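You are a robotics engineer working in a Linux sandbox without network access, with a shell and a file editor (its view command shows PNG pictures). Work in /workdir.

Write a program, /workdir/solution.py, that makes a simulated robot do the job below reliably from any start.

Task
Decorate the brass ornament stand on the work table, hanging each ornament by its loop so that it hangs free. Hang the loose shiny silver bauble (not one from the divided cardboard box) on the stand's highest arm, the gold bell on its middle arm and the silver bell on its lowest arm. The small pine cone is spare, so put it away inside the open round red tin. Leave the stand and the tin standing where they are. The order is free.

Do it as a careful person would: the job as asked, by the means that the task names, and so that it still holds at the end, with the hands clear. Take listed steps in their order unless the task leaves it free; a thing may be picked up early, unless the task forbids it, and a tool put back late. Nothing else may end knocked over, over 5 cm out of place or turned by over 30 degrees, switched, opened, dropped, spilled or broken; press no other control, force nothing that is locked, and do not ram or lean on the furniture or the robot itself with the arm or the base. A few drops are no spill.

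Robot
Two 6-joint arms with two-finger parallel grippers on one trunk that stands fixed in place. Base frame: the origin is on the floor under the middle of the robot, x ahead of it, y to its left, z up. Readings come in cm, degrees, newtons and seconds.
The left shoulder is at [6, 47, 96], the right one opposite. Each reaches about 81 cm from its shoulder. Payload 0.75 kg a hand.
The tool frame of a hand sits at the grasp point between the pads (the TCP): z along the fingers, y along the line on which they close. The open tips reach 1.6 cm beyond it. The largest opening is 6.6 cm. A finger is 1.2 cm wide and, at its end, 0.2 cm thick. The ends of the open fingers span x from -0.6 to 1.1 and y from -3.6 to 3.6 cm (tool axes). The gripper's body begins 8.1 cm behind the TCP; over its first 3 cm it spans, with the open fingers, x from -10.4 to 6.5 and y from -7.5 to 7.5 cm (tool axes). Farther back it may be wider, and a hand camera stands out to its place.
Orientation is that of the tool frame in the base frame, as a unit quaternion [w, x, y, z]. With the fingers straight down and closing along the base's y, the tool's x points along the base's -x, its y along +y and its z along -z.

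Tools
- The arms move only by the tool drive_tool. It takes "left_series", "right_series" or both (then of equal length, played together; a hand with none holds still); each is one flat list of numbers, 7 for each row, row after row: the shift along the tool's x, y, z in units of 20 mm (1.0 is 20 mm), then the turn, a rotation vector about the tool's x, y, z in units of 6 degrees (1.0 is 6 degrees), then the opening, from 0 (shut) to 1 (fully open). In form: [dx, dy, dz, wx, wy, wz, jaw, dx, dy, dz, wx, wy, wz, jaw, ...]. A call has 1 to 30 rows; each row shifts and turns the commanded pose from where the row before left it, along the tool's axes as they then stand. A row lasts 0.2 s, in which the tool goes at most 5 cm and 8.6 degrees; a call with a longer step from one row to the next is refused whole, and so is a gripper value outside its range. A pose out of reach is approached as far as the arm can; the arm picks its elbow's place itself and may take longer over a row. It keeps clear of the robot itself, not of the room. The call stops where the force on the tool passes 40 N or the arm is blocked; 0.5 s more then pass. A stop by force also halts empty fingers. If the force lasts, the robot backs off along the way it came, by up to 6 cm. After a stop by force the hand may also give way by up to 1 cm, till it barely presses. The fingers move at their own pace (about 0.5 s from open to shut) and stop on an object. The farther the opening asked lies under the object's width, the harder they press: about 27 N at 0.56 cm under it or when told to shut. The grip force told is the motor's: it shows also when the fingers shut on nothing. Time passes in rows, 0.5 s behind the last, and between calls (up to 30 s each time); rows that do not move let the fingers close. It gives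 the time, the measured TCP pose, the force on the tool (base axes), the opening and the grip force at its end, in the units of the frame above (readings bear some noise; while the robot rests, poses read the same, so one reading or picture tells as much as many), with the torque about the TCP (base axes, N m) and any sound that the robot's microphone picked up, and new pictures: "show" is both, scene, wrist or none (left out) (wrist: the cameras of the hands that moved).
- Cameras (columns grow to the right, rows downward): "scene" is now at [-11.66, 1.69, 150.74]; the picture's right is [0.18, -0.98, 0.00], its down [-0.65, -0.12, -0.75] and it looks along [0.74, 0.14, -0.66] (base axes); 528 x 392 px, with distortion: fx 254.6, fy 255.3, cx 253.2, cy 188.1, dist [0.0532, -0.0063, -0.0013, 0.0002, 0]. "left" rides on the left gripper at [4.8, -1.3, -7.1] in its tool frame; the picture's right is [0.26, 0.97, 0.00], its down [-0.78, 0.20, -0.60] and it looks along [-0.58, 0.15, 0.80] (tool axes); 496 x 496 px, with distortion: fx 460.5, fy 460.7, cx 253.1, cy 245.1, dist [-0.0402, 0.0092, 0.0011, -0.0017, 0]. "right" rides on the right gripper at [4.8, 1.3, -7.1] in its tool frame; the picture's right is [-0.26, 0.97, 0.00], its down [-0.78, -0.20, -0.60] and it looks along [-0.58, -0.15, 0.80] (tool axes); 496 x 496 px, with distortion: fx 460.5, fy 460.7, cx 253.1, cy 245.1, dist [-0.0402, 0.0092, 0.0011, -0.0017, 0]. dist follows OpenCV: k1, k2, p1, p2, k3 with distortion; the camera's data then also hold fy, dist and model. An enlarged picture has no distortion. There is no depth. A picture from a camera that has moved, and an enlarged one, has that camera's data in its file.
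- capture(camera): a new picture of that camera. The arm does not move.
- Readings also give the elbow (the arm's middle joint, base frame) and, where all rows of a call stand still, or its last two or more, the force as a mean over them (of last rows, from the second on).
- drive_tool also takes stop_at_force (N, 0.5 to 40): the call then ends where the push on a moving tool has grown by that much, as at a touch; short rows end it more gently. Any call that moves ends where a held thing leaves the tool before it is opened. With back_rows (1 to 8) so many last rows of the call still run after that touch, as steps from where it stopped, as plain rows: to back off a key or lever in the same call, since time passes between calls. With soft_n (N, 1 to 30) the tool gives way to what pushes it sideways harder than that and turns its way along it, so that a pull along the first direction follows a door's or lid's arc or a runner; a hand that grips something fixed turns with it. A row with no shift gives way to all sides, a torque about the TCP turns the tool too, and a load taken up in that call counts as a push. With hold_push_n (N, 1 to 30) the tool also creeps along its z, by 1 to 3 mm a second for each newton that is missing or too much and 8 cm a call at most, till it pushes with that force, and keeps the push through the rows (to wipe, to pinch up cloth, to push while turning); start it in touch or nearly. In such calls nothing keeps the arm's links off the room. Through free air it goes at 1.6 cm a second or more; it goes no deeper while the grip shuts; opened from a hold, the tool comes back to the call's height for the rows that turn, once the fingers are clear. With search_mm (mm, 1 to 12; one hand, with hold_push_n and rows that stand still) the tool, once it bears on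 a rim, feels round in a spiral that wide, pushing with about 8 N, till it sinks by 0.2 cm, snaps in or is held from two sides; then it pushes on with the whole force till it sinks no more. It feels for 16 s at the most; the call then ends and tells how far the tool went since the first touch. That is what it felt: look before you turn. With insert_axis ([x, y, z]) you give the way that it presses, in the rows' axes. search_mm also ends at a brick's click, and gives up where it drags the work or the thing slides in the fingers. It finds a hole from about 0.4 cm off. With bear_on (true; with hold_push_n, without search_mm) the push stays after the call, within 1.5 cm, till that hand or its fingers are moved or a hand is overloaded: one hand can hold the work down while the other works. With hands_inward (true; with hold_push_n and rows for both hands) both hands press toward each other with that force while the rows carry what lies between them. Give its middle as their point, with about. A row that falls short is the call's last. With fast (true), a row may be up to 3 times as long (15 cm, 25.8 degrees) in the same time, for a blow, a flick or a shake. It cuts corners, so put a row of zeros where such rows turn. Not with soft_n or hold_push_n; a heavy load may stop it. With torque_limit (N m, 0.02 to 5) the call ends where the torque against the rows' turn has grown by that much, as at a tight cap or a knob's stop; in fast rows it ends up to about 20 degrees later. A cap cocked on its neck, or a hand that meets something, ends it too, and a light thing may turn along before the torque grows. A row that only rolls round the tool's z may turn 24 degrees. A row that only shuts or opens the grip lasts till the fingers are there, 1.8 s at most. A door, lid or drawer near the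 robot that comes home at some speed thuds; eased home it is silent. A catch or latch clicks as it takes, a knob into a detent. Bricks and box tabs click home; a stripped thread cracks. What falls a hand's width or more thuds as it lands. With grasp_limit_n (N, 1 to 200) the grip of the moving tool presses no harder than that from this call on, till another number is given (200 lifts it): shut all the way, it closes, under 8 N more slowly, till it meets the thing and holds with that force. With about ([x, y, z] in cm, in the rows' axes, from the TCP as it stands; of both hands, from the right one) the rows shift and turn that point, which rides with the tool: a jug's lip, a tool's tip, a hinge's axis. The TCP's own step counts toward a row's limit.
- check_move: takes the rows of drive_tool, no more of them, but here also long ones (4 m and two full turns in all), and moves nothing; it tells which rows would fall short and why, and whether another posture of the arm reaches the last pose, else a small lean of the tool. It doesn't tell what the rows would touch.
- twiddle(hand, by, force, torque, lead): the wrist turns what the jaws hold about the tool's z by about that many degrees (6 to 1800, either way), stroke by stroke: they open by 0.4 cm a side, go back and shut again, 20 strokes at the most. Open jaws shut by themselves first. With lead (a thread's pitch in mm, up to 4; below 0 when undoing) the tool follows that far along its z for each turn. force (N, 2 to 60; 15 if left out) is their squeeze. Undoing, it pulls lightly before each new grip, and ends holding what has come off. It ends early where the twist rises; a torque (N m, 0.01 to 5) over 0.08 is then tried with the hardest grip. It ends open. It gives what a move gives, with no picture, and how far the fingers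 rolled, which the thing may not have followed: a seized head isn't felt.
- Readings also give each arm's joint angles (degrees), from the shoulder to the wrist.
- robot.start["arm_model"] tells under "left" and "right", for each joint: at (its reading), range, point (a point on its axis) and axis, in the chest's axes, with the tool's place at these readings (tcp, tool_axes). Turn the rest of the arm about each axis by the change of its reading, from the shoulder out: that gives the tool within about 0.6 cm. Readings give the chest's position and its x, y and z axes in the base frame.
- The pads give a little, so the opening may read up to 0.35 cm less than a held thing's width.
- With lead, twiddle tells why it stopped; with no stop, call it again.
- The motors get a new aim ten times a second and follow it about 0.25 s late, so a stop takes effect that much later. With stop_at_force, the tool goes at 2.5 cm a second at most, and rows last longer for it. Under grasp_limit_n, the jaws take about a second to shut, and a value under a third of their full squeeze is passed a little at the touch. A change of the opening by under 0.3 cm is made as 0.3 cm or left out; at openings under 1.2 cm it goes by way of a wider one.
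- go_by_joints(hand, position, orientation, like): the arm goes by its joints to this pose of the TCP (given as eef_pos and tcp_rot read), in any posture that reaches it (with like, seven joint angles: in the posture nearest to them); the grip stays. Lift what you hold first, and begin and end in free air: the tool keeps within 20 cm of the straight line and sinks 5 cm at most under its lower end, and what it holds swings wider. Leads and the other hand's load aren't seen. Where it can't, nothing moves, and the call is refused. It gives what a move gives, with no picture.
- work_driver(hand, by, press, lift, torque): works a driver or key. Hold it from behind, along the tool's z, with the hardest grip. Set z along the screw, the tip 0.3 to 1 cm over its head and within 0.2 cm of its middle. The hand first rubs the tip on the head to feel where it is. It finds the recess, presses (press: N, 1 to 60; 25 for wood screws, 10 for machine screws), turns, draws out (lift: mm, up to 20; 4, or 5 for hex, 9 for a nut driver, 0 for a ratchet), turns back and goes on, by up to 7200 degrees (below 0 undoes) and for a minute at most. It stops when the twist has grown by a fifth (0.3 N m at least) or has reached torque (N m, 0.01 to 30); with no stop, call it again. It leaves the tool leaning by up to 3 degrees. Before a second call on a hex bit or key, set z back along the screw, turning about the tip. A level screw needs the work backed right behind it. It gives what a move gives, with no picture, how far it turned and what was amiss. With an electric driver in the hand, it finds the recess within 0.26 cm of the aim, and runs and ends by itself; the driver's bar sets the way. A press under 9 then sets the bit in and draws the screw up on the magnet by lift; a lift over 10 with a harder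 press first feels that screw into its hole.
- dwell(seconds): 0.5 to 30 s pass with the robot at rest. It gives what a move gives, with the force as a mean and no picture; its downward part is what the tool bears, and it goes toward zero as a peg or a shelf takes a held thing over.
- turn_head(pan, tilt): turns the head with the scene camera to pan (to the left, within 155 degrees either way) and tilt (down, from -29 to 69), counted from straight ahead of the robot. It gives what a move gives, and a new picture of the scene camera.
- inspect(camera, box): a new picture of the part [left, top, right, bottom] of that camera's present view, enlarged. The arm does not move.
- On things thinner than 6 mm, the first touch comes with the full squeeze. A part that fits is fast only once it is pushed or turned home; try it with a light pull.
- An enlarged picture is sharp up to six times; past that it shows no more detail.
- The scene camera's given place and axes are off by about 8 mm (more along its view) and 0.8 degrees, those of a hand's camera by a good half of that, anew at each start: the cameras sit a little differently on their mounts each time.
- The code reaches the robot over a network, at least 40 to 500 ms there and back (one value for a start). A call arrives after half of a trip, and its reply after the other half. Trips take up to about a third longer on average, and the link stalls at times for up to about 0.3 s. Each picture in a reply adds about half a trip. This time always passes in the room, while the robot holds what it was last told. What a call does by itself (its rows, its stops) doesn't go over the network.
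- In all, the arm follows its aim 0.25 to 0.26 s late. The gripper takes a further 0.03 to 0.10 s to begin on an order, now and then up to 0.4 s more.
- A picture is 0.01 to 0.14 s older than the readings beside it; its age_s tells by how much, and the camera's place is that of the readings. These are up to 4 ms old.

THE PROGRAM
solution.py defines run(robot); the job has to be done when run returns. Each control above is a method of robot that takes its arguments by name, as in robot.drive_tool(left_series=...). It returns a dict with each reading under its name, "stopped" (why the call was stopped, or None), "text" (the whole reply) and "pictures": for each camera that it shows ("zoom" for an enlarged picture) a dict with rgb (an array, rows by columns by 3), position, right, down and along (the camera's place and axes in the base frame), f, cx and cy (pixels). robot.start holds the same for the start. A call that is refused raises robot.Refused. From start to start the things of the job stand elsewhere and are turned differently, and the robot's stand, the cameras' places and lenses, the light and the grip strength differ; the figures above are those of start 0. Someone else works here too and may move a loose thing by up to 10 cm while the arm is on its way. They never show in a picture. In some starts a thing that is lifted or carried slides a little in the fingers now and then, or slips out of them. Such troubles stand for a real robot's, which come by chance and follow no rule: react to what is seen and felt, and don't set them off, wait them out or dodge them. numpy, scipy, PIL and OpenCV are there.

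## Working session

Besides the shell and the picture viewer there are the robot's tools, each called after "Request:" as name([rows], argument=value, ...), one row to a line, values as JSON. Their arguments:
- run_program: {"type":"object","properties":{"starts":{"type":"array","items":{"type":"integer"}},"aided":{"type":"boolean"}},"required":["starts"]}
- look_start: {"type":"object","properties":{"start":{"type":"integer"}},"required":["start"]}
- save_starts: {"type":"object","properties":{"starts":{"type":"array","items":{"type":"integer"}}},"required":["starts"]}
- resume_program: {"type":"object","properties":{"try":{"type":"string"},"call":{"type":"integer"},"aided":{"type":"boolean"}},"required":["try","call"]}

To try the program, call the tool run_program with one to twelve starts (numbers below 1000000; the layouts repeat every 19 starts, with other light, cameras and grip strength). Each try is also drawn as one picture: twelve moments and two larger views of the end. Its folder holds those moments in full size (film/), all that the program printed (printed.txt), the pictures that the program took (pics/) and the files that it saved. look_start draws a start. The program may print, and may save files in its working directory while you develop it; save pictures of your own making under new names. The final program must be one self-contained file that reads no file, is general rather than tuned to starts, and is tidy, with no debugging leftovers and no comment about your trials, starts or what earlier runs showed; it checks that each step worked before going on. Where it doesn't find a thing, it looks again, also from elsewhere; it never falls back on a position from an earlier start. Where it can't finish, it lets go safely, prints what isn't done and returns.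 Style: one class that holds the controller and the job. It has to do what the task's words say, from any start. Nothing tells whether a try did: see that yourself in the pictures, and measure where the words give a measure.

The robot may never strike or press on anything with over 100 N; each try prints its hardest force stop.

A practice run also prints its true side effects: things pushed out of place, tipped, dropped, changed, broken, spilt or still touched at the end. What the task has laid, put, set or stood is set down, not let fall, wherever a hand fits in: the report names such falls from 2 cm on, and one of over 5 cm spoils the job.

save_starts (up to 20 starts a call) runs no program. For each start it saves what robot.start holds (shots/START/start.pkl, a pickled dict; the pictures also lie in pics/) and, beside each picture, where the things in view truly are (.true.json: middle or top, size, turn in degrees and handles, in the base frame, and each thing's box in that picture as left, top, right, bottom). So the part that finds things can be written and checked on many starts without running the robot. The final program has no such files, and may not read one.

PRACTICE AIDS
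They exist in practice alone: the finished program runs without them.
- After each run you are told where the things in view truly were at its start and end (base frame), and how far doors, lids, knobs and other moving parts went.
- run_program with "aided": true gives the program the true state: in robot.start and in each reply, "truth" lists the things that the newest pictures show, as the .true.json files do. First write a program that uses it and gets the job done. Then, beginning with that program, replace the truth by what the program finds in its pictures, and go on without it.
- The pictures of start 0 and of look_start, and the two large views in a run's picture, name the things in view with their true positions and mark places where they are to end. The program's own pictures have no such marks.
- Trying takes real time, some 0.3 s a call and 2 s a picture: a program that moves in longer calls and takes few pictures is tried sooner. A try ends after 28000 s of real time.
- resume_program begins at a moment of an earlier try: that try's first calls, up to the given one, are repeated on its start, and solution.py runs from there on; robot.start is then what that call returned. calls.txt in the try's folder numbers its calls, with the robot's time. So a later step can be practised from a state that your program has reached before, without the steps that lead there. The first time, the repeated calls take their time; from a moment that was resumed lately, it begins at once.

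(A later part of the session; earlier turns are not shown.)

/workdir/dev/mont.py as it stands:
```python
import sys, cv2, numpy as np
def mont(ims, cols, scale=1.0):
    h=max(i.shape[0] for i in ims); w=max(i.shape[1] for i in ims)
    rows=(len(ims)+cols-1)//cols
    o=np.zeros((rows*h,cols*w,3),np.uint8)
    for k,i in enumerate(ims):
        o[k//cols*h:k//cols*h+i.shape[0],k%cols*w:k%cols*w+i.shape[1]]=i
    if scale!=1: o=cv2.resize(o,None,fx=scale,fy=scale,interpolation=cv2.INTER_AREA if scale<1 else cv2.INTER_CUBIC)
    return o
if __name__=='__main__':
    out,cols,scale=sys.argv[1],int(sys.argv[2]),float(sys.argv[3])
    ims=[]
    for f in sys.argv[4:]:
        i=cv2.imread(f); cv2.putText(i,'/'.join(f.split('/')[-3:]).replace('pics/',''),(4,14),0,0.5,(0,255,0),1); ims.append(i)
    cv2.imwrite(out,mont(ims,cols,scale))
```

```bash
cd /workdir; python3 dev/mont.py v/a.png 3 1 shots/{3,13}/pics/000_left.png shots/15/pics/000_left.png shots/{5,13,15}/pics/000_right.png
cat > solution.py <<'E'
import numpy as np, cv2, pickle
def run(robot):
    print({k:v for k,v in robot.start.items() if k not in ('pictures','text','arm_model')})
    T={o['name']:o for o in robot.start['truth']} if isinstance(robot.start['truth'],list) else robot.start['truth']
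    p=robot.start['pictures']['scene']
    def proj(P):
        d=np.array(P)-p['position']; z=d@p['along']
        return np.array([p['cx']+p['f']*(d@p['right'])/z,p['cy']+p['f']*(d@p['down'])/z])
    for n,w in (('shiny silver bauble',16),('gold bell ornament',18),('silver bell ornament',20),('pine cone ornament',20),('top arm of the stand',40),('low arm of the stand',70)):
        o=T[n]; u=proj(o.get('centre',o.get('top')))
        r=robot.inspect(camera='scene',box=[int(u[0]-w),int(u[1]-w),int(u[0]+w),int(u[1]+w)])
        z=r['pictures']['zoom']
        print(n,u,{a:(b.shape if a=='rgb' else b) for a,b in z.items()})
    print(r['text'])
    print(r.keys())
E
```

```text
(no output)
```

View /workdir/v/a.png

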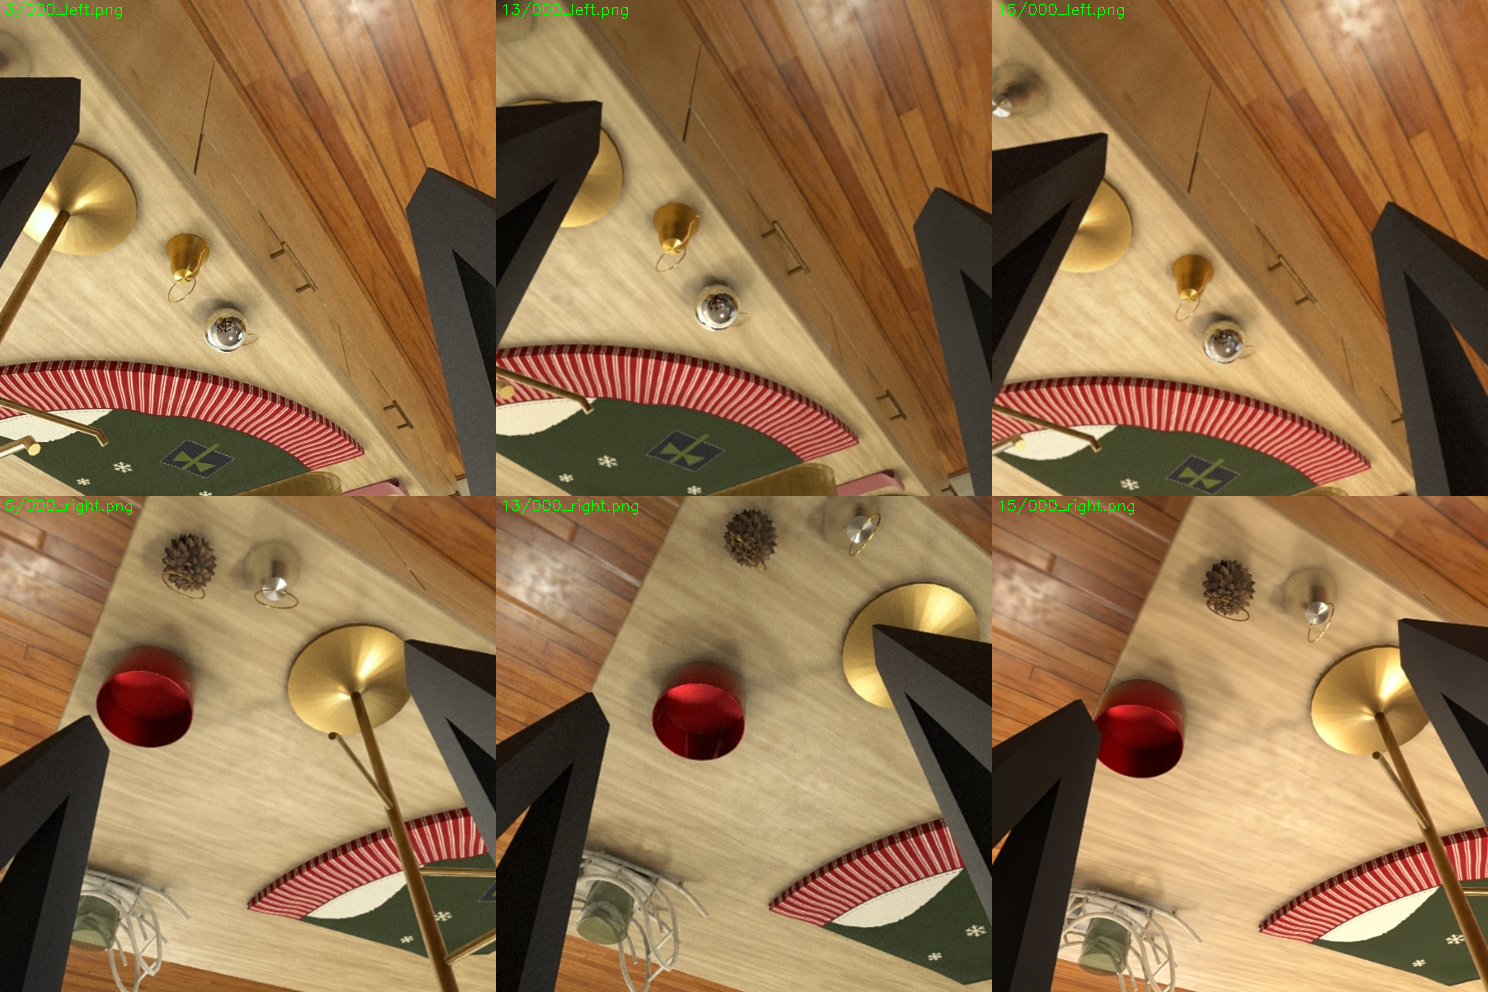

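Request:
run_program(starts=[8], aided=true)

```text
start 8: the program ran to its end; ended at 2 s after 6 calls; force stops 0; side effects: none; picture: runs/002_start8/film.png
truly, at the start (base frame, cm): shiny silver bauble middle [76.4, 28.3, 78.1], turned 135.0 degrees; top arm of the stand top [55.9, 10.6, 109.2], turned -135.0 degrees; gold bell ornament middle [65.1, 22.6, 80.6], turned -129.0 degrees; middle arm of the stand top [63.2, 12.2, 102.2], turned 160.0 degrees; silver bell ornament middle [46.0, 0.7, 80.6], turned 135.0 degrees; low arm of the stand top [54.2, 3.3, 96.2], turned -70.0 degrees; pine cone ornament middle [48.2, -6.9, 81.0], turned -119.0 degrees; round tin middle [65.3, -16.8, 78.7], turned 83.0 degrees
truly, at the end (base frame, cm): shiny silver bauble middle [76.4, 28.3, 78.1], turned 135.0 degrees; top arm of the stand top [55.9, 10.6, 109.2], turned -135.0 degrees; gold bell ornament middle [65.1, 22.6, 80.6], turned -129.0 degrees; middle arm of the stand top [63.2, 12.2, 102.2], turned 160.0 degrees; silver bell ornament middle [46.0, 0.7, 80.6], turned 135.0 degrees; low arm of the stand top [54.2, 3.3, 96.2], turned -70.0 degrees; pine cone ornament middle [48.2, -6.9, 81.0], turned -119.0 degrees; round tin middle [65.3, -16.8, 78.7], turned 83.0 degrees
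w': 160.0}, {'name': 'silver bell ornament', 'centre': [46.0, 0.7, 80.6], 'size': [5.6, 5.3, 9.2], 'yaw': 135.0, 'tilt': 0, 'foot_top_z': [76.0, 85.2]}, {'name': 'low arm of the stand', 'top': [54.2, 3.3, 96.2], 'size': [0.6, 6.0], 'yaw': -70.0}, {'name': 'pine cone ornament', 'centre': [48.2, -6.9, 81.0], 'size': [4.9, 4.7, 10.0], 'yaw': -119.0, 'tilt': 0, 'foot_top_z': [76.0, 86.0]}, {'name': 'round tin', 'centre': [65.3, -16.8, 78.7], 'size': [10.4, 10.4, 5.5], 'yaw': 83.0, 'tilt': 0, 'foot_top_z': [76.0, 81.5]}]}
shiny silver bauble [207.25148952 144.79139561] {'position': array([-12.22,   0.54, 149.58]), 'right': array([ 0.0634, -0.998 ,  0.    ]), 'down': array([-0.7511, -0.0477, -0.6585]), 'along': array([ 0.6572,  0.0418, -0.7526]), 'f': 2912.9, 'cx': 832.4, 'cy': 737.1, 'age_s': 0.042, 'rgb': (393, 528, 3)}
gold bell ornament [214.31671094 156.96394487] {'position': array([-12.22,   0.54, 149.58]), 'right': array([ 0.0634, -0.998 ,  0.    ]), 'down': array([-0.7511, -0.0477, -0.6585]), 'along': array([ 0.6572,  0.0418, -0.7526]), 'f': 2587.8, 'cx': 693.4, 'cy': 546.6, 'age_s': 0.044, 'rgb': (393, 528, 3)}
silver bell ornament [262.42190086 192.50445005] {'position': array([-12.22,   0.54, 149.58]), 'right': array([ 0.0634, -0.998 ,  0.    ]), 'down': array([-0.7511, -0.0477, -0.6585]), 'along': array([ 0.6572,  0.0418, -0.7526]), 'f': 2318.4, 'cx': 177.7, 'cy': 157.8, 'age_s': 0.046, 'rgb': (393, 528, 3)}
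pine cone ornament [282.32557687 188.44507439] {'position': array([-12.22,   0.54, 149.58]), 'right': array([ 0.0634, -0.998 ,  0.    ]), 'down': array([-0.7511, -0.0477, -0.6585]), 'along': array([ 0.6572,  0.0418, -0.7526]), 'f': 2318.4, 'cx': -19.1, 'cy': 197.1, 'age_s': 0.022, 'rgb': (393, 528, 3)}
top arm of the stand [235.37344541 110.03131763] {'position': array([-12.22,   0.54, 149.58]), 'right': array([ 0.0634, -0.998 ,  0.    ]), 'down': array([-0.7511, -0.0477, -0.6585]), 'along': array([ 0.6572,  0.0418, -0.7526]), 'f': 1180.9, 'cx': 354.5, 'cy': 582.2, 'age_s': 0.024, 'rgb': (393, 528, 3)}
low arm of the stand [257.28643675 146.38413295] {'position': array([-12.22,   0.54, 149.58]), 'right': array([ 0.0634, -0.998 ,  0.    ]), 'down': array([-0.7511, -0.0477, -0.6585]), 'along': array([ 0.6572,  0.0418, -0.7526]), 'f': 669.4, 'cx': 253.3, 'cy': 313.6, 'age_s': 0.026, 'rgb': (393, 528, 3)}
2.84 times; it has an f, cx and cy of its own
dict_keys(['stopped', 'text', '2.84 times; it has an f, cx and cy of its own', 'truth', 'pictures'])
```

```bash
cd /workdir; ls -R runs/002_start8 | head -40; cat runs/002_start8/calls.txt; python3 dev/mont.py v/a.png 3 1 runs/002_start8/pics/*zoom*.png
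```

```text
runs/002_start8:
calls.txt
film
film.png
pics
printed.txt
solution.py

runs/002_start8/film:
00_0s.png
01_0s.png
02_0s.png
03_0s.png
04_0s.png
05_0s.png
06_2s.png
07_2s.png
08_2s.png
09_2s.png
10_2s.png
11_2s.png

runs/002_start8/pics:
000_left.json
000_left.png
000_right.json
000_right.png
000_scene.json
000_scene.png
001_zoom.json
001_zoom.png
002_zoom.json
002_zoom.png
003_zoom.json
003_zoom.png
004_zoom.json
004_zoom.png
005_zoom.json
005_zoom.png
006_zoom.json
1 0.1 s inspect
2 0.4 s inspect
3 0.7 s inspect
4 1.0 s inspect
5 1.2 s inspect
6 1.5 s inspect
```

View /workdir/v/a.png

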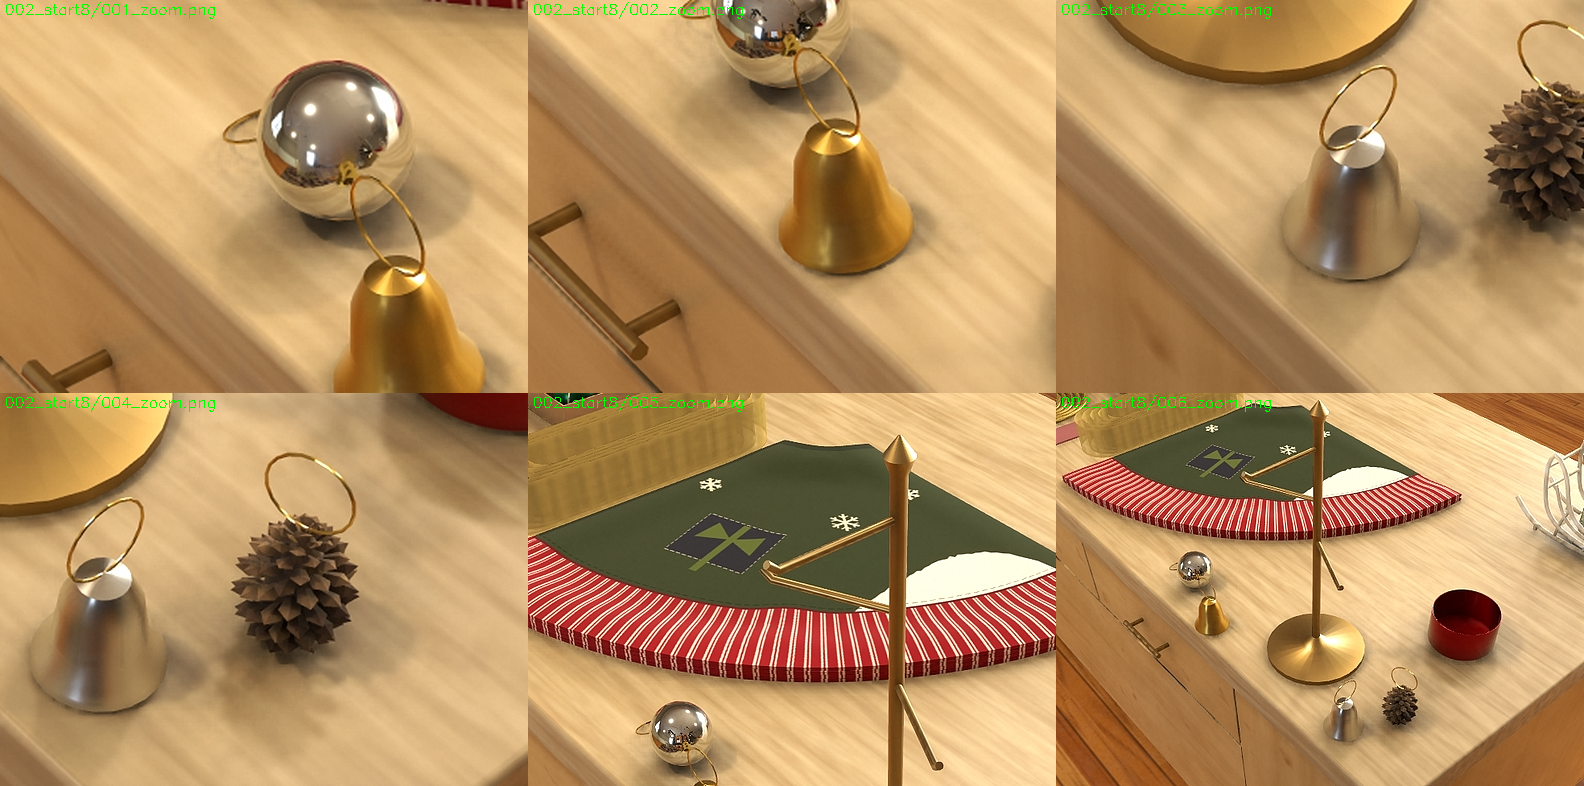

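View /workdir/runs/002_start8/film.png

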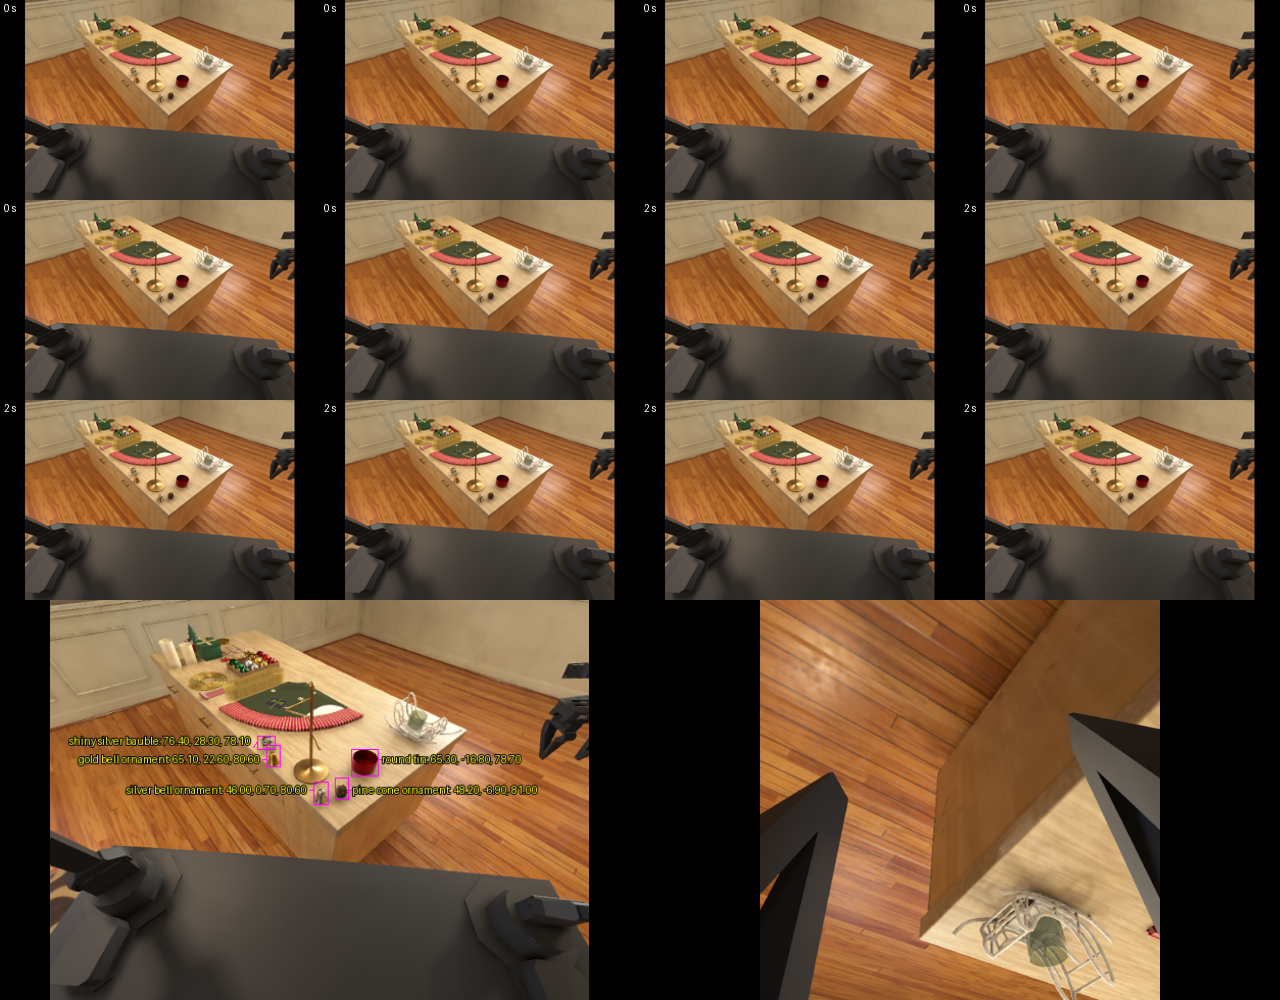

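```bash
cd /workdir; cat > dev/kin0.py <<'E'
import numpy as np, cv2, pickle
from scipy.spatial.transform import Rotation as Rot
UP=np.array([0,0,1.])
def unit(v): v=np.asarray(v,float); return v/np.linalg.norm(v)
def rotvec(v): return cv2.Rodrigues(np.asarray(v,float))[0]
def logrot(R): return Rot.from_matrix(R).as_rotvec()
def quat(q): return Rot.from_quat([q[1],q[2],q[3],q[0]]).as_matrix()
def tool_rot(heading,pitch,roll=0):
    """heading of fingers, pitch below horizontal, roll about fingers (deg)"""
    h,p=np.radians([heading,pitch])
    z=np.array([np.cos(h)*np.cos(p),np.sin(h)*np.cos(p),-np.sin(p)]); y=np.array([-np.sin(h),np.cos(h),0])
    return np.column_stack([np.cross(y,z),y,z])@rotvec([0,0,np.radians(roll)])
class Arm:
    def __init__(s,start,side):
        m=start['arm_model'][side]; k=[0,1,3,4,5,6]
        c=np.array([0,0,96.])
        s.at=np.radians(np.array(m['at'])[k]); s.rng=np.radians(np.array(m['range'])[k])
        s.pt=np.array(m['point'])[k]+c; s.ax=np.array([unit(a) for a in np.array(m['axis'])[k]])
        s.tcp=np.array(m['tcp'])+c; s.R=Rot.from_matrix(np.array(m['tool_axes']).T).as_matrix()
    def fk(s,q,full=False):
        R=np.eye(3); t=np.zeros(3); P=[];A=[]
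        for i in range(6):
            P.append(R@s.pt[i]+t); A.append(R@s.ax[i])
            r=rotvec(s.ax[i]*(q[i]-s.at[i])); t=t+R@(s.pt[i]-r@s.pt[i]); R=R@r
        if full: return R@s.tcp+t,R@s.R,np.array(P),np.array(A)
        return R@s.tcp+t,R@s.R
    def ik(s,p,R,q):
        q=np.array(q,float)
        for it in range(100):
            p0,R0,P,A=s.fk(q,True)
            e=np.r_[p-p0,20*logrot(R@R0.T)]
            if np.linalg.norm(e)<0.01: return q
            J=np.vstack([np.cross(A,p0-P).T,20*A.T])
            d=np.linalg.solve(J.T@J+0.5*np.eye(6),J.T@e); d*=min(1,0.3/np.abs(d).max())
            q=np.clip(q+d,s.rng[:,0],s.rng[:,1])
        return None
class Bot:
    def __init__(s,robot):
        s.r=robot; s.last=robot.start; s.arm={h:Arm(robot.start,h) for h in('left','right')}
        s.cmd={h:s.pose(h) for h in s.arm}; s.jaw={h:1.0 for h in s.arm}; s.log=[]
        s.keep('start',robot.start)
    def keep(s,tag,r):
        d={k:v for k,v in r.items() if k not in('text',)}; d['tag']=tag; d['cmd']=dict(s.cmd); s.log.append(d)
    def save(s): pickle.dump(s.log,open('log.pkl','wb'))
    def pose(s,h): return np.array(s.last[h+'_eef_pos']),quat(s.last[h+'_tcp_rot'])
    def q(s,h): return np.radians(np.array(s.last[h+'_joint angles'])[[0,1,3,4,5,6]])
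    def rows(s,h,poses,show=None,**kw):
        for k in range(0,len(poses),30):
            ser=[]; p0,R0=s.cmd[h]
            for p,R in poses[k:k+30]:
                ser+=list(R0.T@(p-p0)/2)+list(np.degrees(logrot(R0.T@R))/6)+[s.jaw[h]]; p0,R0=p,R
            a={h+'_series':[float(x) for x in ser]}
            if show and k+30>=len(poses): a['show']=show
            r=s.r.drive_tool(**a,**kw); s.last=r; s.cmd[h]=(p0,R0); s.keep('move '+h,r)
            if r['stopped']: print('STOP',r['stopped'])
        p,R=s.pose(h); print(h,'err',(p-p0).round(2),np.degrees(logrot(R@R0.T)).round(1),np.degrees(s.q(h)).round(0),r[h+'_wrist_force'],r[h+'_gripper_width'])
        return r
    def line(s,h,p,R=None,step=3.,turn=6.,hold=1,**kw):
        p0,R0=s.cmd[h]; p=np.array(p,float); R=R0 if R is None else R
        w=logrot(R0.T@R); n=int(max(1,np.ceil(max(np.linalg.norm(p-p0)/step,np.degrees(np.linalg.norm(w))/turn))))
        return s.rows(h,[(p0+(p-p0)*t,R0@rotvec(w*t)) for t in np.arange(1,n+1)/n]+[(p,R)]*hold,**kw)
    def zoom(s,cam,u,w):
        r=s.r.inspect(camera=cam,box=[int(u[0]-w),int(u[1]-w),int(u[0]+w),int(u[1]+w)]); s.keep('zoom '+cam,r); return r['pictures']['zoom']
CAMP={'left':np.array([4.8,-1.3,-7.1]),'right':np.array([4.8,1.3,-7.1])}
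CAMA={'left':unit([-.58,.15,.8]),'right':unit([-.58,-.15,.8])}
def look_pose(h,eye,target):
    d=unit(np.array(target,float)-eye); a=CAMA[h]
    y=unit(np.cross(UP,d)); yt=unit(np.array([0,1,0])-a*a[1])
    R=np.column_stack([d,y,np.cross(d,y)])@np.column_stack([a,yt,np.cross(a,yt)]).T
    return np.array(eye)-R@CAMP[h],R
def proj(p,P):
    d=np.array(P)-p['position']; z=d@p['along']
    return np.stack([p['cx']+p['f']*(d@p['right'])/z,p['cy']+p['f']*(d@p['down'])/z],-1)
E
cat > dev/exp1.py <<'E'
def run(robot):
    b=Bot(robot)
    T={o['name']:o for o in robot.start['truth']}
    P=np.array(T['top arm of the stand']['top'])-7*np.array([-.707,.707,0])
    def pol(a,r,z): return np.array([P[0]+r*np.cos(np.radians(a)),P[1]+r*np.sin(np.radians(a)),z])
    print(robot.start['truth'])
    b.line('left',pol(135,45,118),tool_rot(-30,70))
    for a,r,z,tz in ((135,42,118,96),(160,36,108,102),(110,36,108,102),(100,36,115,90),(135,42,118,96),(160,30,122,100)):
        r=b.line('left',*look_pose('left',pol(a,r,z),pol(0,0,tz)),show='both')
    print(r['text'])
    b.line('left',pol(135,45,118),tool_rot(-30,70))
    b.line('right',pol(225,45,118),tool_rot(30,70))
    for a,r,z,tz in ((225,42,118,96),(225,30,109,104),(250,36,108,102),(270,36,115,90),(225,42,118,96),(200,32,122,100)):
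        r=b.line('right',*look_pose('right',pol(a,r,z),pol(0,0,tz)),show='both')
    b.save()
E
cat dev/kin0.py dev/exp1.py > solution.py
python3 - <<'E'
import sys; sys.path.insert(0,'dev')
from kin0 import *
s=pickle.load(open('shots/8/start.pkl','rb'))
for h in('left','right'):
    a=Arm(s,h); print(a.fk(a.at)[1].round(3), quat(s[h+'_tcp_rot']).round(3))
    p,R,P,A=a.fk(np.zeros(6),True); print(p.round(2),R.round(3),P.round(2),A.round(3),sep='\n')
E
```

```text
[[-1.    -0.001 -0.018]
 [-0.001  1.    -0.02 ]
 [ 0.018 -0.02  -1.   ]] [[-1.    -0.    -0.02 ]
 [ 0.     1.    -0.022]
 [ 0.02  -0.022 -1.   ]]
[ 11.95  47.   175.98]
[[ 1.     0.001 -0.001]
 [-0.001  1.    -0.   ]
 [ 0.001  0.     1.   ]]
[[  6.    47.    91.2 ]
 [  6.    47.    96.  ]
 [ 11.96  46.99 126.  ]
 [ 11.95  47.   146.  ]
 [ 11.96  47.   156.  ]
 [ 11.95  47.   166.47]]
[[ 0.  0. -1.]
 [ 0.  1.  0.]
 [ 0.  1. -0.]
 [-0.  0. -1.]
 [ 0.  1. -0.]
 [-0.  0. -1.]]
[[-1.     0.002 -0.008]
 [ 0.003  1.    -0.002]
 [ 0.008 -0.002 -1.   ]] [[-1.     0.002 -0.008]
 [ 0.002  1.    -0.002]
 [ 0.008 -0.002 -1.   ]]
[ 11.94 -46.99 175.98]
[[ 1.    -0.001 -0.001]
 [ 0.001  1.     0.   ]
 [ 0.001 -0.     1.   ]]
[[  6.   -47.    91.19]
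 [  6.   -47.    96.  ]
 [ 11.95 -47.   126.  ]
 [ 11.95 -47.   146.  ]
 [ 11.95 -47.   156.01]
 [ 11.95 -47.   166.48]]
[[ 0.  0.  1.]
 [-0.  1.  0.]
 [-0.  1.  0.]
 [-0. -0.  1.]
 [ 0.  1. -0.]
 [-0.  0.  1.]]
```

Request:
run_program(starts=[8], aided=true)

```text
start 8: the program ran to its end; ended at 35 s after 15 calls; force stops 0; side effects: none; picture: runs/003_start8/film.png
truly, at the start (base frame, cm): shiny silver bauble middle [76.4, 28.3, 78.1], turned 135.0 degrees; top arm of the stand top [55.9, 10.6, 109.2], turned -135.0 degrees; gold bell ornament middle [65.1, 22.6, 80.6], turned -129.0 degrees; middle arm of the stand top [63.2, 12.2, 102.2], turned 160.0 degrees; silver bell ornament middle [46.0, 0.7, 80.6], turned 135.0 degrees; low arm of the stand top [54.2, 3.3, 96.2], turned -70.0 degrees; pine cone ornament middle [48.2, -6.9, 81.0], turned -119.0 degrees; round tin middle [65.3, -16.8, 78.7], turned 83.0 degrees
truly, at the end (base frame, cm): shiny silver bauble middle [76.4, 28.3, 78.1], turned 135.0 degrees; top arm of the stand top [55.9, 10.6, 109.2], turned -135.0 degrees; gold bell ornament middle [65.1, 22.6, 80.6], turned -129.0 degrees; middle arm of the stand top [63.2, 12.2, 102.2], turned 160.0 degrees; silver bell ornament middle [46.0, 0.7, 80.6], turned 135.0 degrees; low arm of the stand top [54.2, 3.3, 96.2], turned -70.0 degrees; pine cone ornament middle [48.2, -6.9, 81.0], turned -119.0 degrees; round tin middle [65.3, -16.8, 78.7], turned 83.0 degrees
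 'size': [4.9, 4.7, 10.0], 'yaw': -119.0, 'tilt': 0, 'foot_top_z': [76.0, 86.0]}, {'name': 'round tin', 'centre': [65.3, -16.8, 78.7], 'size': [10.4, 10.4, 5.5], 'yaw': 83.0, 'tilt': 0, 'foot_top_z': [76.0, 81.5]}]
left err [-0.17 -0.07 -0.43] [0.9 0.6 0.2] [ 21. -29.  97.   2.  93.  -9.] [-7.4, 4.4, -10.4] 6.6
left err [-0.12 -0.01 -0.77] [1.3 0.4 0.1] [ 20. -15.  96.  16.  79. -32.] [-11.6, 3.2, -9.6] 6.6
left err [ 0.08  0.3  -0.5 ] [ 0.8 -0.2  0.4] [ 56. -10. 112. -30.  40.  44.] [1.4, 0.1, 6.1] 6.6
left err [-0.18  0.03 -0.58] [1.3 0.3 0. ] [  3.  14.  82.  44.  77. -83.] [-17.5, -0.7, -6.1] 6.6
left err [-0.05  0.06 -0.47] [-0.2 -0.1  0.5] [  7.  44.  17.  23. 118. -68.] [-15.1, 2.3, -5.8] 6.6
left err [ 0.31 -0.44 -1.11] [0.3 1.  0.2] [ 20. -14.  96.  18.  78. -32.] [15.0, -3.2, 8.9] 6.6
left err [-0.19 -0.24 -0.72] [ 0.5 -0.3  0.3] [46. 14. 55. -2. 93. 20.] [-13.4, 15.8, -16.4] 6.6
clock: 17.0
left_eef_pos: [38.88, 13.34, 115.93]
left_tcp_rot: [0.144, 0.222, 0.962, -0.074]
left_wrist_force: [-13.4, 15.8, -16.4]
left_moment: [-0.26, -0.14, -0.08]
left_gripper_width: 6.6
left_grip_force: 0.1
left_joint angles: [46.5, 13.6, 0.0, 54.7, -2.0, 93.2, 20.1]
left_elbow: [14.8, 37.71, 123.81]
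right_eef_pos: [30.07, -47.03, 115.79]
right_tcp_rot: [-0.005, 0.002, 1.0, -0.001]
right_wrist_force: [-0.5, 0.2, 1.4]
right_moment: [-0.03, -0.1, -0.02]
right_gripper_width: 6.6
right_grip_force: 0.1
right_joint angles: [0.0, -19.1, 0.0, 90.7, -0.1, 109.0, 0.1]
right_elbow: [1.79, -47.0, 126.29]
left joints allow a turn about the tool's z of: [190.0, -150.0]
chest position: [-0.0, 0.0, 96.0]
chest axes: [[1.0, 0.0, 0.0], [0.0, 1.0, 0.0], [0.0, 0.0, 1.0]]
head pan, tilt: [3.6, 48.8]
left err [ 0.05 -0.52 -0.58] [0.2 0.1 0.5] [ 22. -29.  97.   3.  92.  -7.] [8.8, -5.9, 9.4] 6.6
right err [-0.22 -0.19 -0.4 ] [-0.7  0.3 -0.4] [ 46. -18.  89.  -6.  91.  15.] [-4.2, -7.1, -9.0] 6.6
right err [-0.31 -0.2  -0.13] [-1.  -0.  -0.1] [ 38.  -5.  85.  10.  75. -14.] [-11.2, -7.8, -10.2] 6.6
right err [-0.09 -0.19 -0.35] [-0.7  0.3 -0.2] [ 39.  10.  86.  16.  42. -21.] [-7.2, -6.9, -2.0] 6.6
right err [-0.08  0.08 -0.4 ] [-0.6  0.1 -0. ] [ 17.  18.  76.  42.  68. -71.] [-18.9, -4.5, -6.5] 6.6
right err [-4.42  1.83 -2.13] [11.6 -1.6 -9.3] [ 16.  47.  17.  32. 105. -60.] [-11.2, -2.6, -4.4] 6.6
right err [-3.34  4.72 -2.17] [10.3 -1.5 -9.4] [48. -9. 98.  7. 56.  5.] [10.3, 10.4, 7.9] 6.6
right err [-1.49  2.72  1.58] [11.4 -2.8 -8. ] [60. 35. 16. -7. 99. 40.] [-5.8, -12.4, -7.7] 6.6
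```

```bash
cd /workdir; R=runs/003_start8; ls $R $R/pics | tr '\n' ' '; python3 dev/mont.py v/a.png 3 1 $R/pics/00[2-4]_left.png $R/pics/01[0-2]_right.png $R/pics/00[2-4]_scene.png
```

```text
runs/003_start8: calls.txt film film.png log.pkl pics printed.txt solution.py  runs/003_start8/pics: 000_left.json 000_left.png 000_right.json 000_right.png 000_scene.json 000_scene.png 002_left.json 002_left.png 002_scene.json 002_scene.png 003_left.json 003_left.png 003_scene.json 003_scene.png 004_left.json 004_left.png 004_scene.json 004_scene.png 005_left.json 005_left.png 005_scene.json 005_scene.png 006_left.json 006_left.png 006_scene.json 006_scene.png 007_left.json 007_left.png 007_scene.json 007_scene.png 011_right.json 011_right.png 011_scene.json 011_scene.png 012_right.json 012_right.png 012_scene.json 012_scene.png 013_right.json 013_right.png 013_scene.json 013_scene.png 014_right.json 014_right.png 014_scene.json 014_scene.png 015_right.json 015_right.png 015_scene.json 015_scene.png 016_right.json 016_right.png 016_scene.json 016_scene.png 
```

View /workdir/v/a.png

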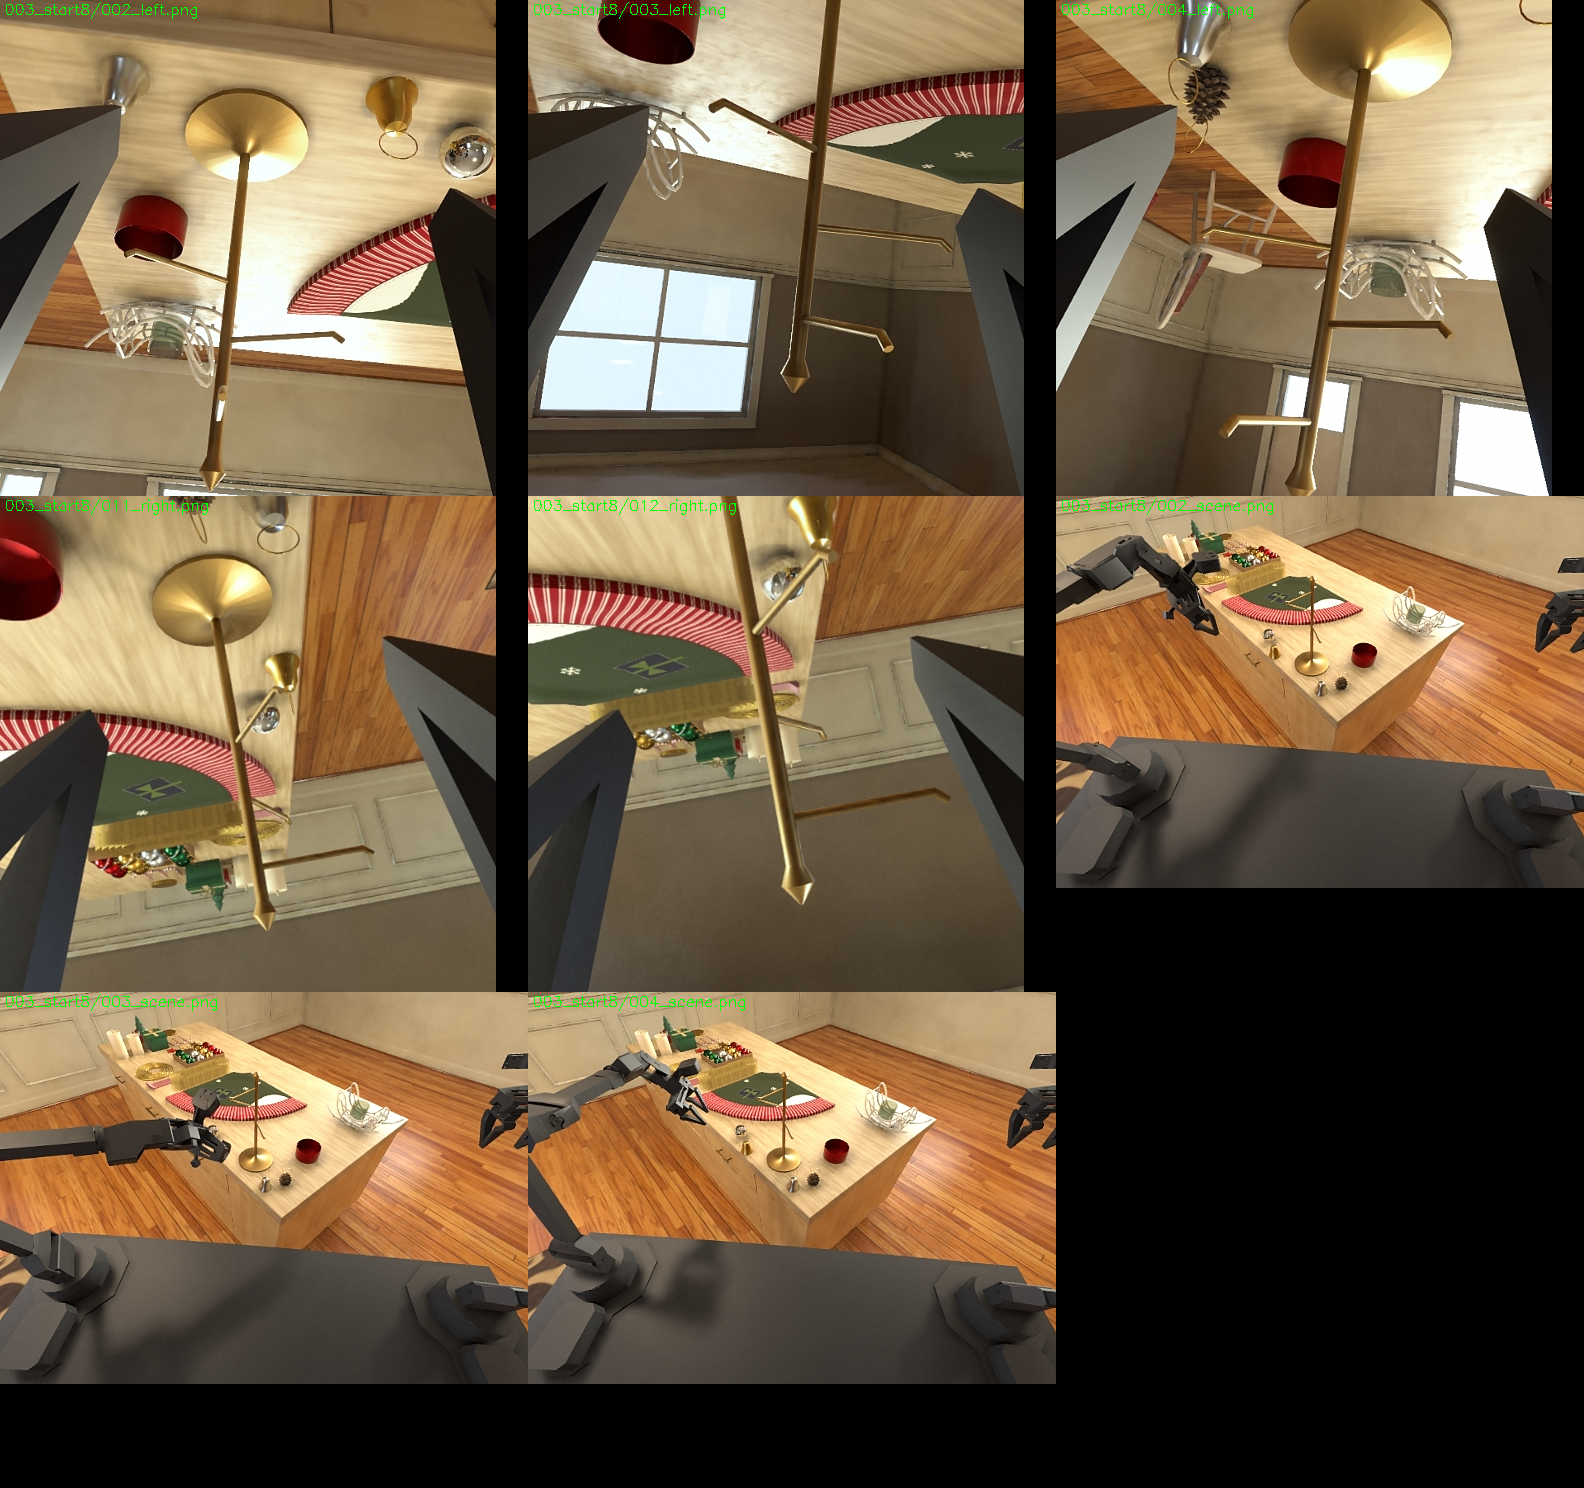

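```bash
cd /workdir; cat > dev/ba1.py <<'E'
import sys; sys.path.insert(0,'dev')
from kin0 import *
import json
from scipy.optimize import least_squares
R='runs/003_start8/pics/'
obs={'002_left':dict(fin=(212,488),base=(245,155),t2=(126,256),r2=(228,280),t1=(343,341),b1=(333,335),r1=(231,341)),
'003_left':dict(fin=(267,392),t2=(184,108),b2=(194,101),r2=(291,150),t1=(422,247),b1=(414,239),r1=(283,229),t0=(361,347),b0=(353,334),r0=(274,320)),
'004_left':dict(base=(309,70),t2=(151,235),b2=(156,229),r2=(281,247),t1=(394,334),b1=(386,324),r1=(268,324),t0=(169,431),b0=(181,420),r0=(258,423)),
'011_right':dict(fin=(267,434),base=(218,124),t0=(373,357),b0=(366,352),r0=(256,370),t1=(289,325),r2=(237,247)),
'012_right':dict(fin=(275,408),t0=(421,303),b0=(408,297),r0=(260,321),t1=(297,240),t2=(296,59),r2=(223,140))}
P0=np.array([60.85,5.65])
def pts(g):
    z0,zb,rb,zt,rt,zbase=g; o={'fin':np.r_[P0,114.5],'base':np.r_[P0,zbase]}
    for i,(a,dz) in enumerate(((135,0),(70,-7),(200,-13))):
        d=np.array([np.cos(np.radians(a)),np.sin(np.radians(a))])
        o[f'r{i}']=np.r_[P0,z0+dz]; o[f'b{i}']=np.r_[P0+rb*d,zb+dz]; o[f't{i}']=np.r_[P0+rt*d,zt+dz]
    return o
cams={k:json.load(open(R+k+'.json')) for k in obs}
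def pr(c,x,P):
    Rm=rotvec(x[3:])@np.array([c['right'],c['down'],c['along']]).T
    d=Rm.T@(P-np.array(c['position'])-x[:3])
    return cv2.projectPoints(d[None],np.zeros(3),np.zeros(3),np.array([[c['f'],0,c['cx']],[0,c['fy'],c['cy']],[0,0,1]]),np.array(c['dist'],float))[0].ravel()
def res(x):
    o=pts(x[:6]); r=[]
    for i,(k,ob) in enumerate(obs.items()):
        for n,u in ob.items(): r+=list(pr(cams[k],x[6+6*i:12+6*i],o[n])-u)
        r+=list(x[6+6*i:9+6*i]/1.0)
    return r
s=least_squares(res,np.r_[108,109.5,10,110.5,11,78,np.zeros(30)])
print(s.x[:6].round(2),np.std(s.fun))
L=pickle.load(open('runs/003_start8/log.pkl','rb'))
for i,k in enumerate(obs):
    x=s.x[6+6*i:12+6*i]; l=L[int(k[:3])]; h=k[4:]; Rt=quat(l[h+'_tcp_rot'])
    d=np.array(l[h+'_eef_pos'])-cams[k]['position']
    print(k,x[:3].round(2),np.degrees(x[3:]).round(2),'tool',np.degrees(Rt.T@x[3:]).round(2),'tcp',(x[:3]+rotvec(x[3:])@d-d).round(2),l[h+'_joint angles'])
E
python3 dev/ba1.py
```

```text
[109.12 109.14  10.01 109.71  10.66  79.21] 1.2059047719345257
002_left [-0.06 -0.84 -1.11] [ 5.52 -2.93 -0.58] tool [-4.96  2.63  2.82] tcp [ 0.12 -0.46 -1.32] [20.1, -14.9, 0.0, 96.4, 16.3, 78.7, -32.0]
003_left [ 0.8  -1.43  0.24] [ 3.55 -4.99 -3.53] tool [-1.42 -2.69  6.39] tcp [ 0.73 -1.83  0.74] [56.0, -9.8, 0.0, 112.3, -29.7, 40.3, 44.5]
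004_left [-0.27 -1.54 -0.62] [ 6.53 -0.14 -3.04] tool [0.92 6.45 3.09] tcp [-0.68 -1.42 -1.52] [2.6, 14.2, 0.0, 82.3, 43.5, 76.6, -83.1]
011_right [-0.24 -0.03  0.2 ] [ 0.27 -1.56  2.84] tool [-1.2  -1.08 -2.81] tcp [-0.68  0.74  0.66] [39.4, 9.9, 0.0, 86.3, 15.7, 42.0, -21.0]
012_right [-0.91  0.23 -0.08] [ 0.39 -1.58  0.22] tool [ 0.89 -0.69 -1.2 ] tcp [-0.81  0.29  0.22] [17.1, 18.1, 0.0, 76.5, 41.8, 67.9, -70.9]
```

```bash
cd /workdir; cat > dev/exp2.py <<'E'
def run(robot):
    b=Bot(robot)
    rng=np.random.default_rng(1)
    h='left'; A=b.arm[h]
    b.line(h,[45,35,112],tool_rot(-20,60))
    for p,R in (([62,36,95],tool_rot(-30,60)),([50,35,100],tool_rot(-70,10))):
        b.line(h,p,R)
        q0=A.ik(*b.cmd[h],b.q(h))
        q=q0.copy()
        for k in range(45):
            q=q+np.radians(rng.normal(size=6)*[.3,.4,.5,.8,.8,.8])*(3 if k%5==0 else 1)-0.1*(q-q0)
            b.line(h,*A.fk(q),hold=(0 if k<20 else 2))
            if k in(10,30):
                r=robot.dwell(seconds=3); b.last=r; b.keep('dwell',r)
    b.save()
E
cat dev/kin0.py dev/exp2.py > solution.py
```

```text
(no output)
```

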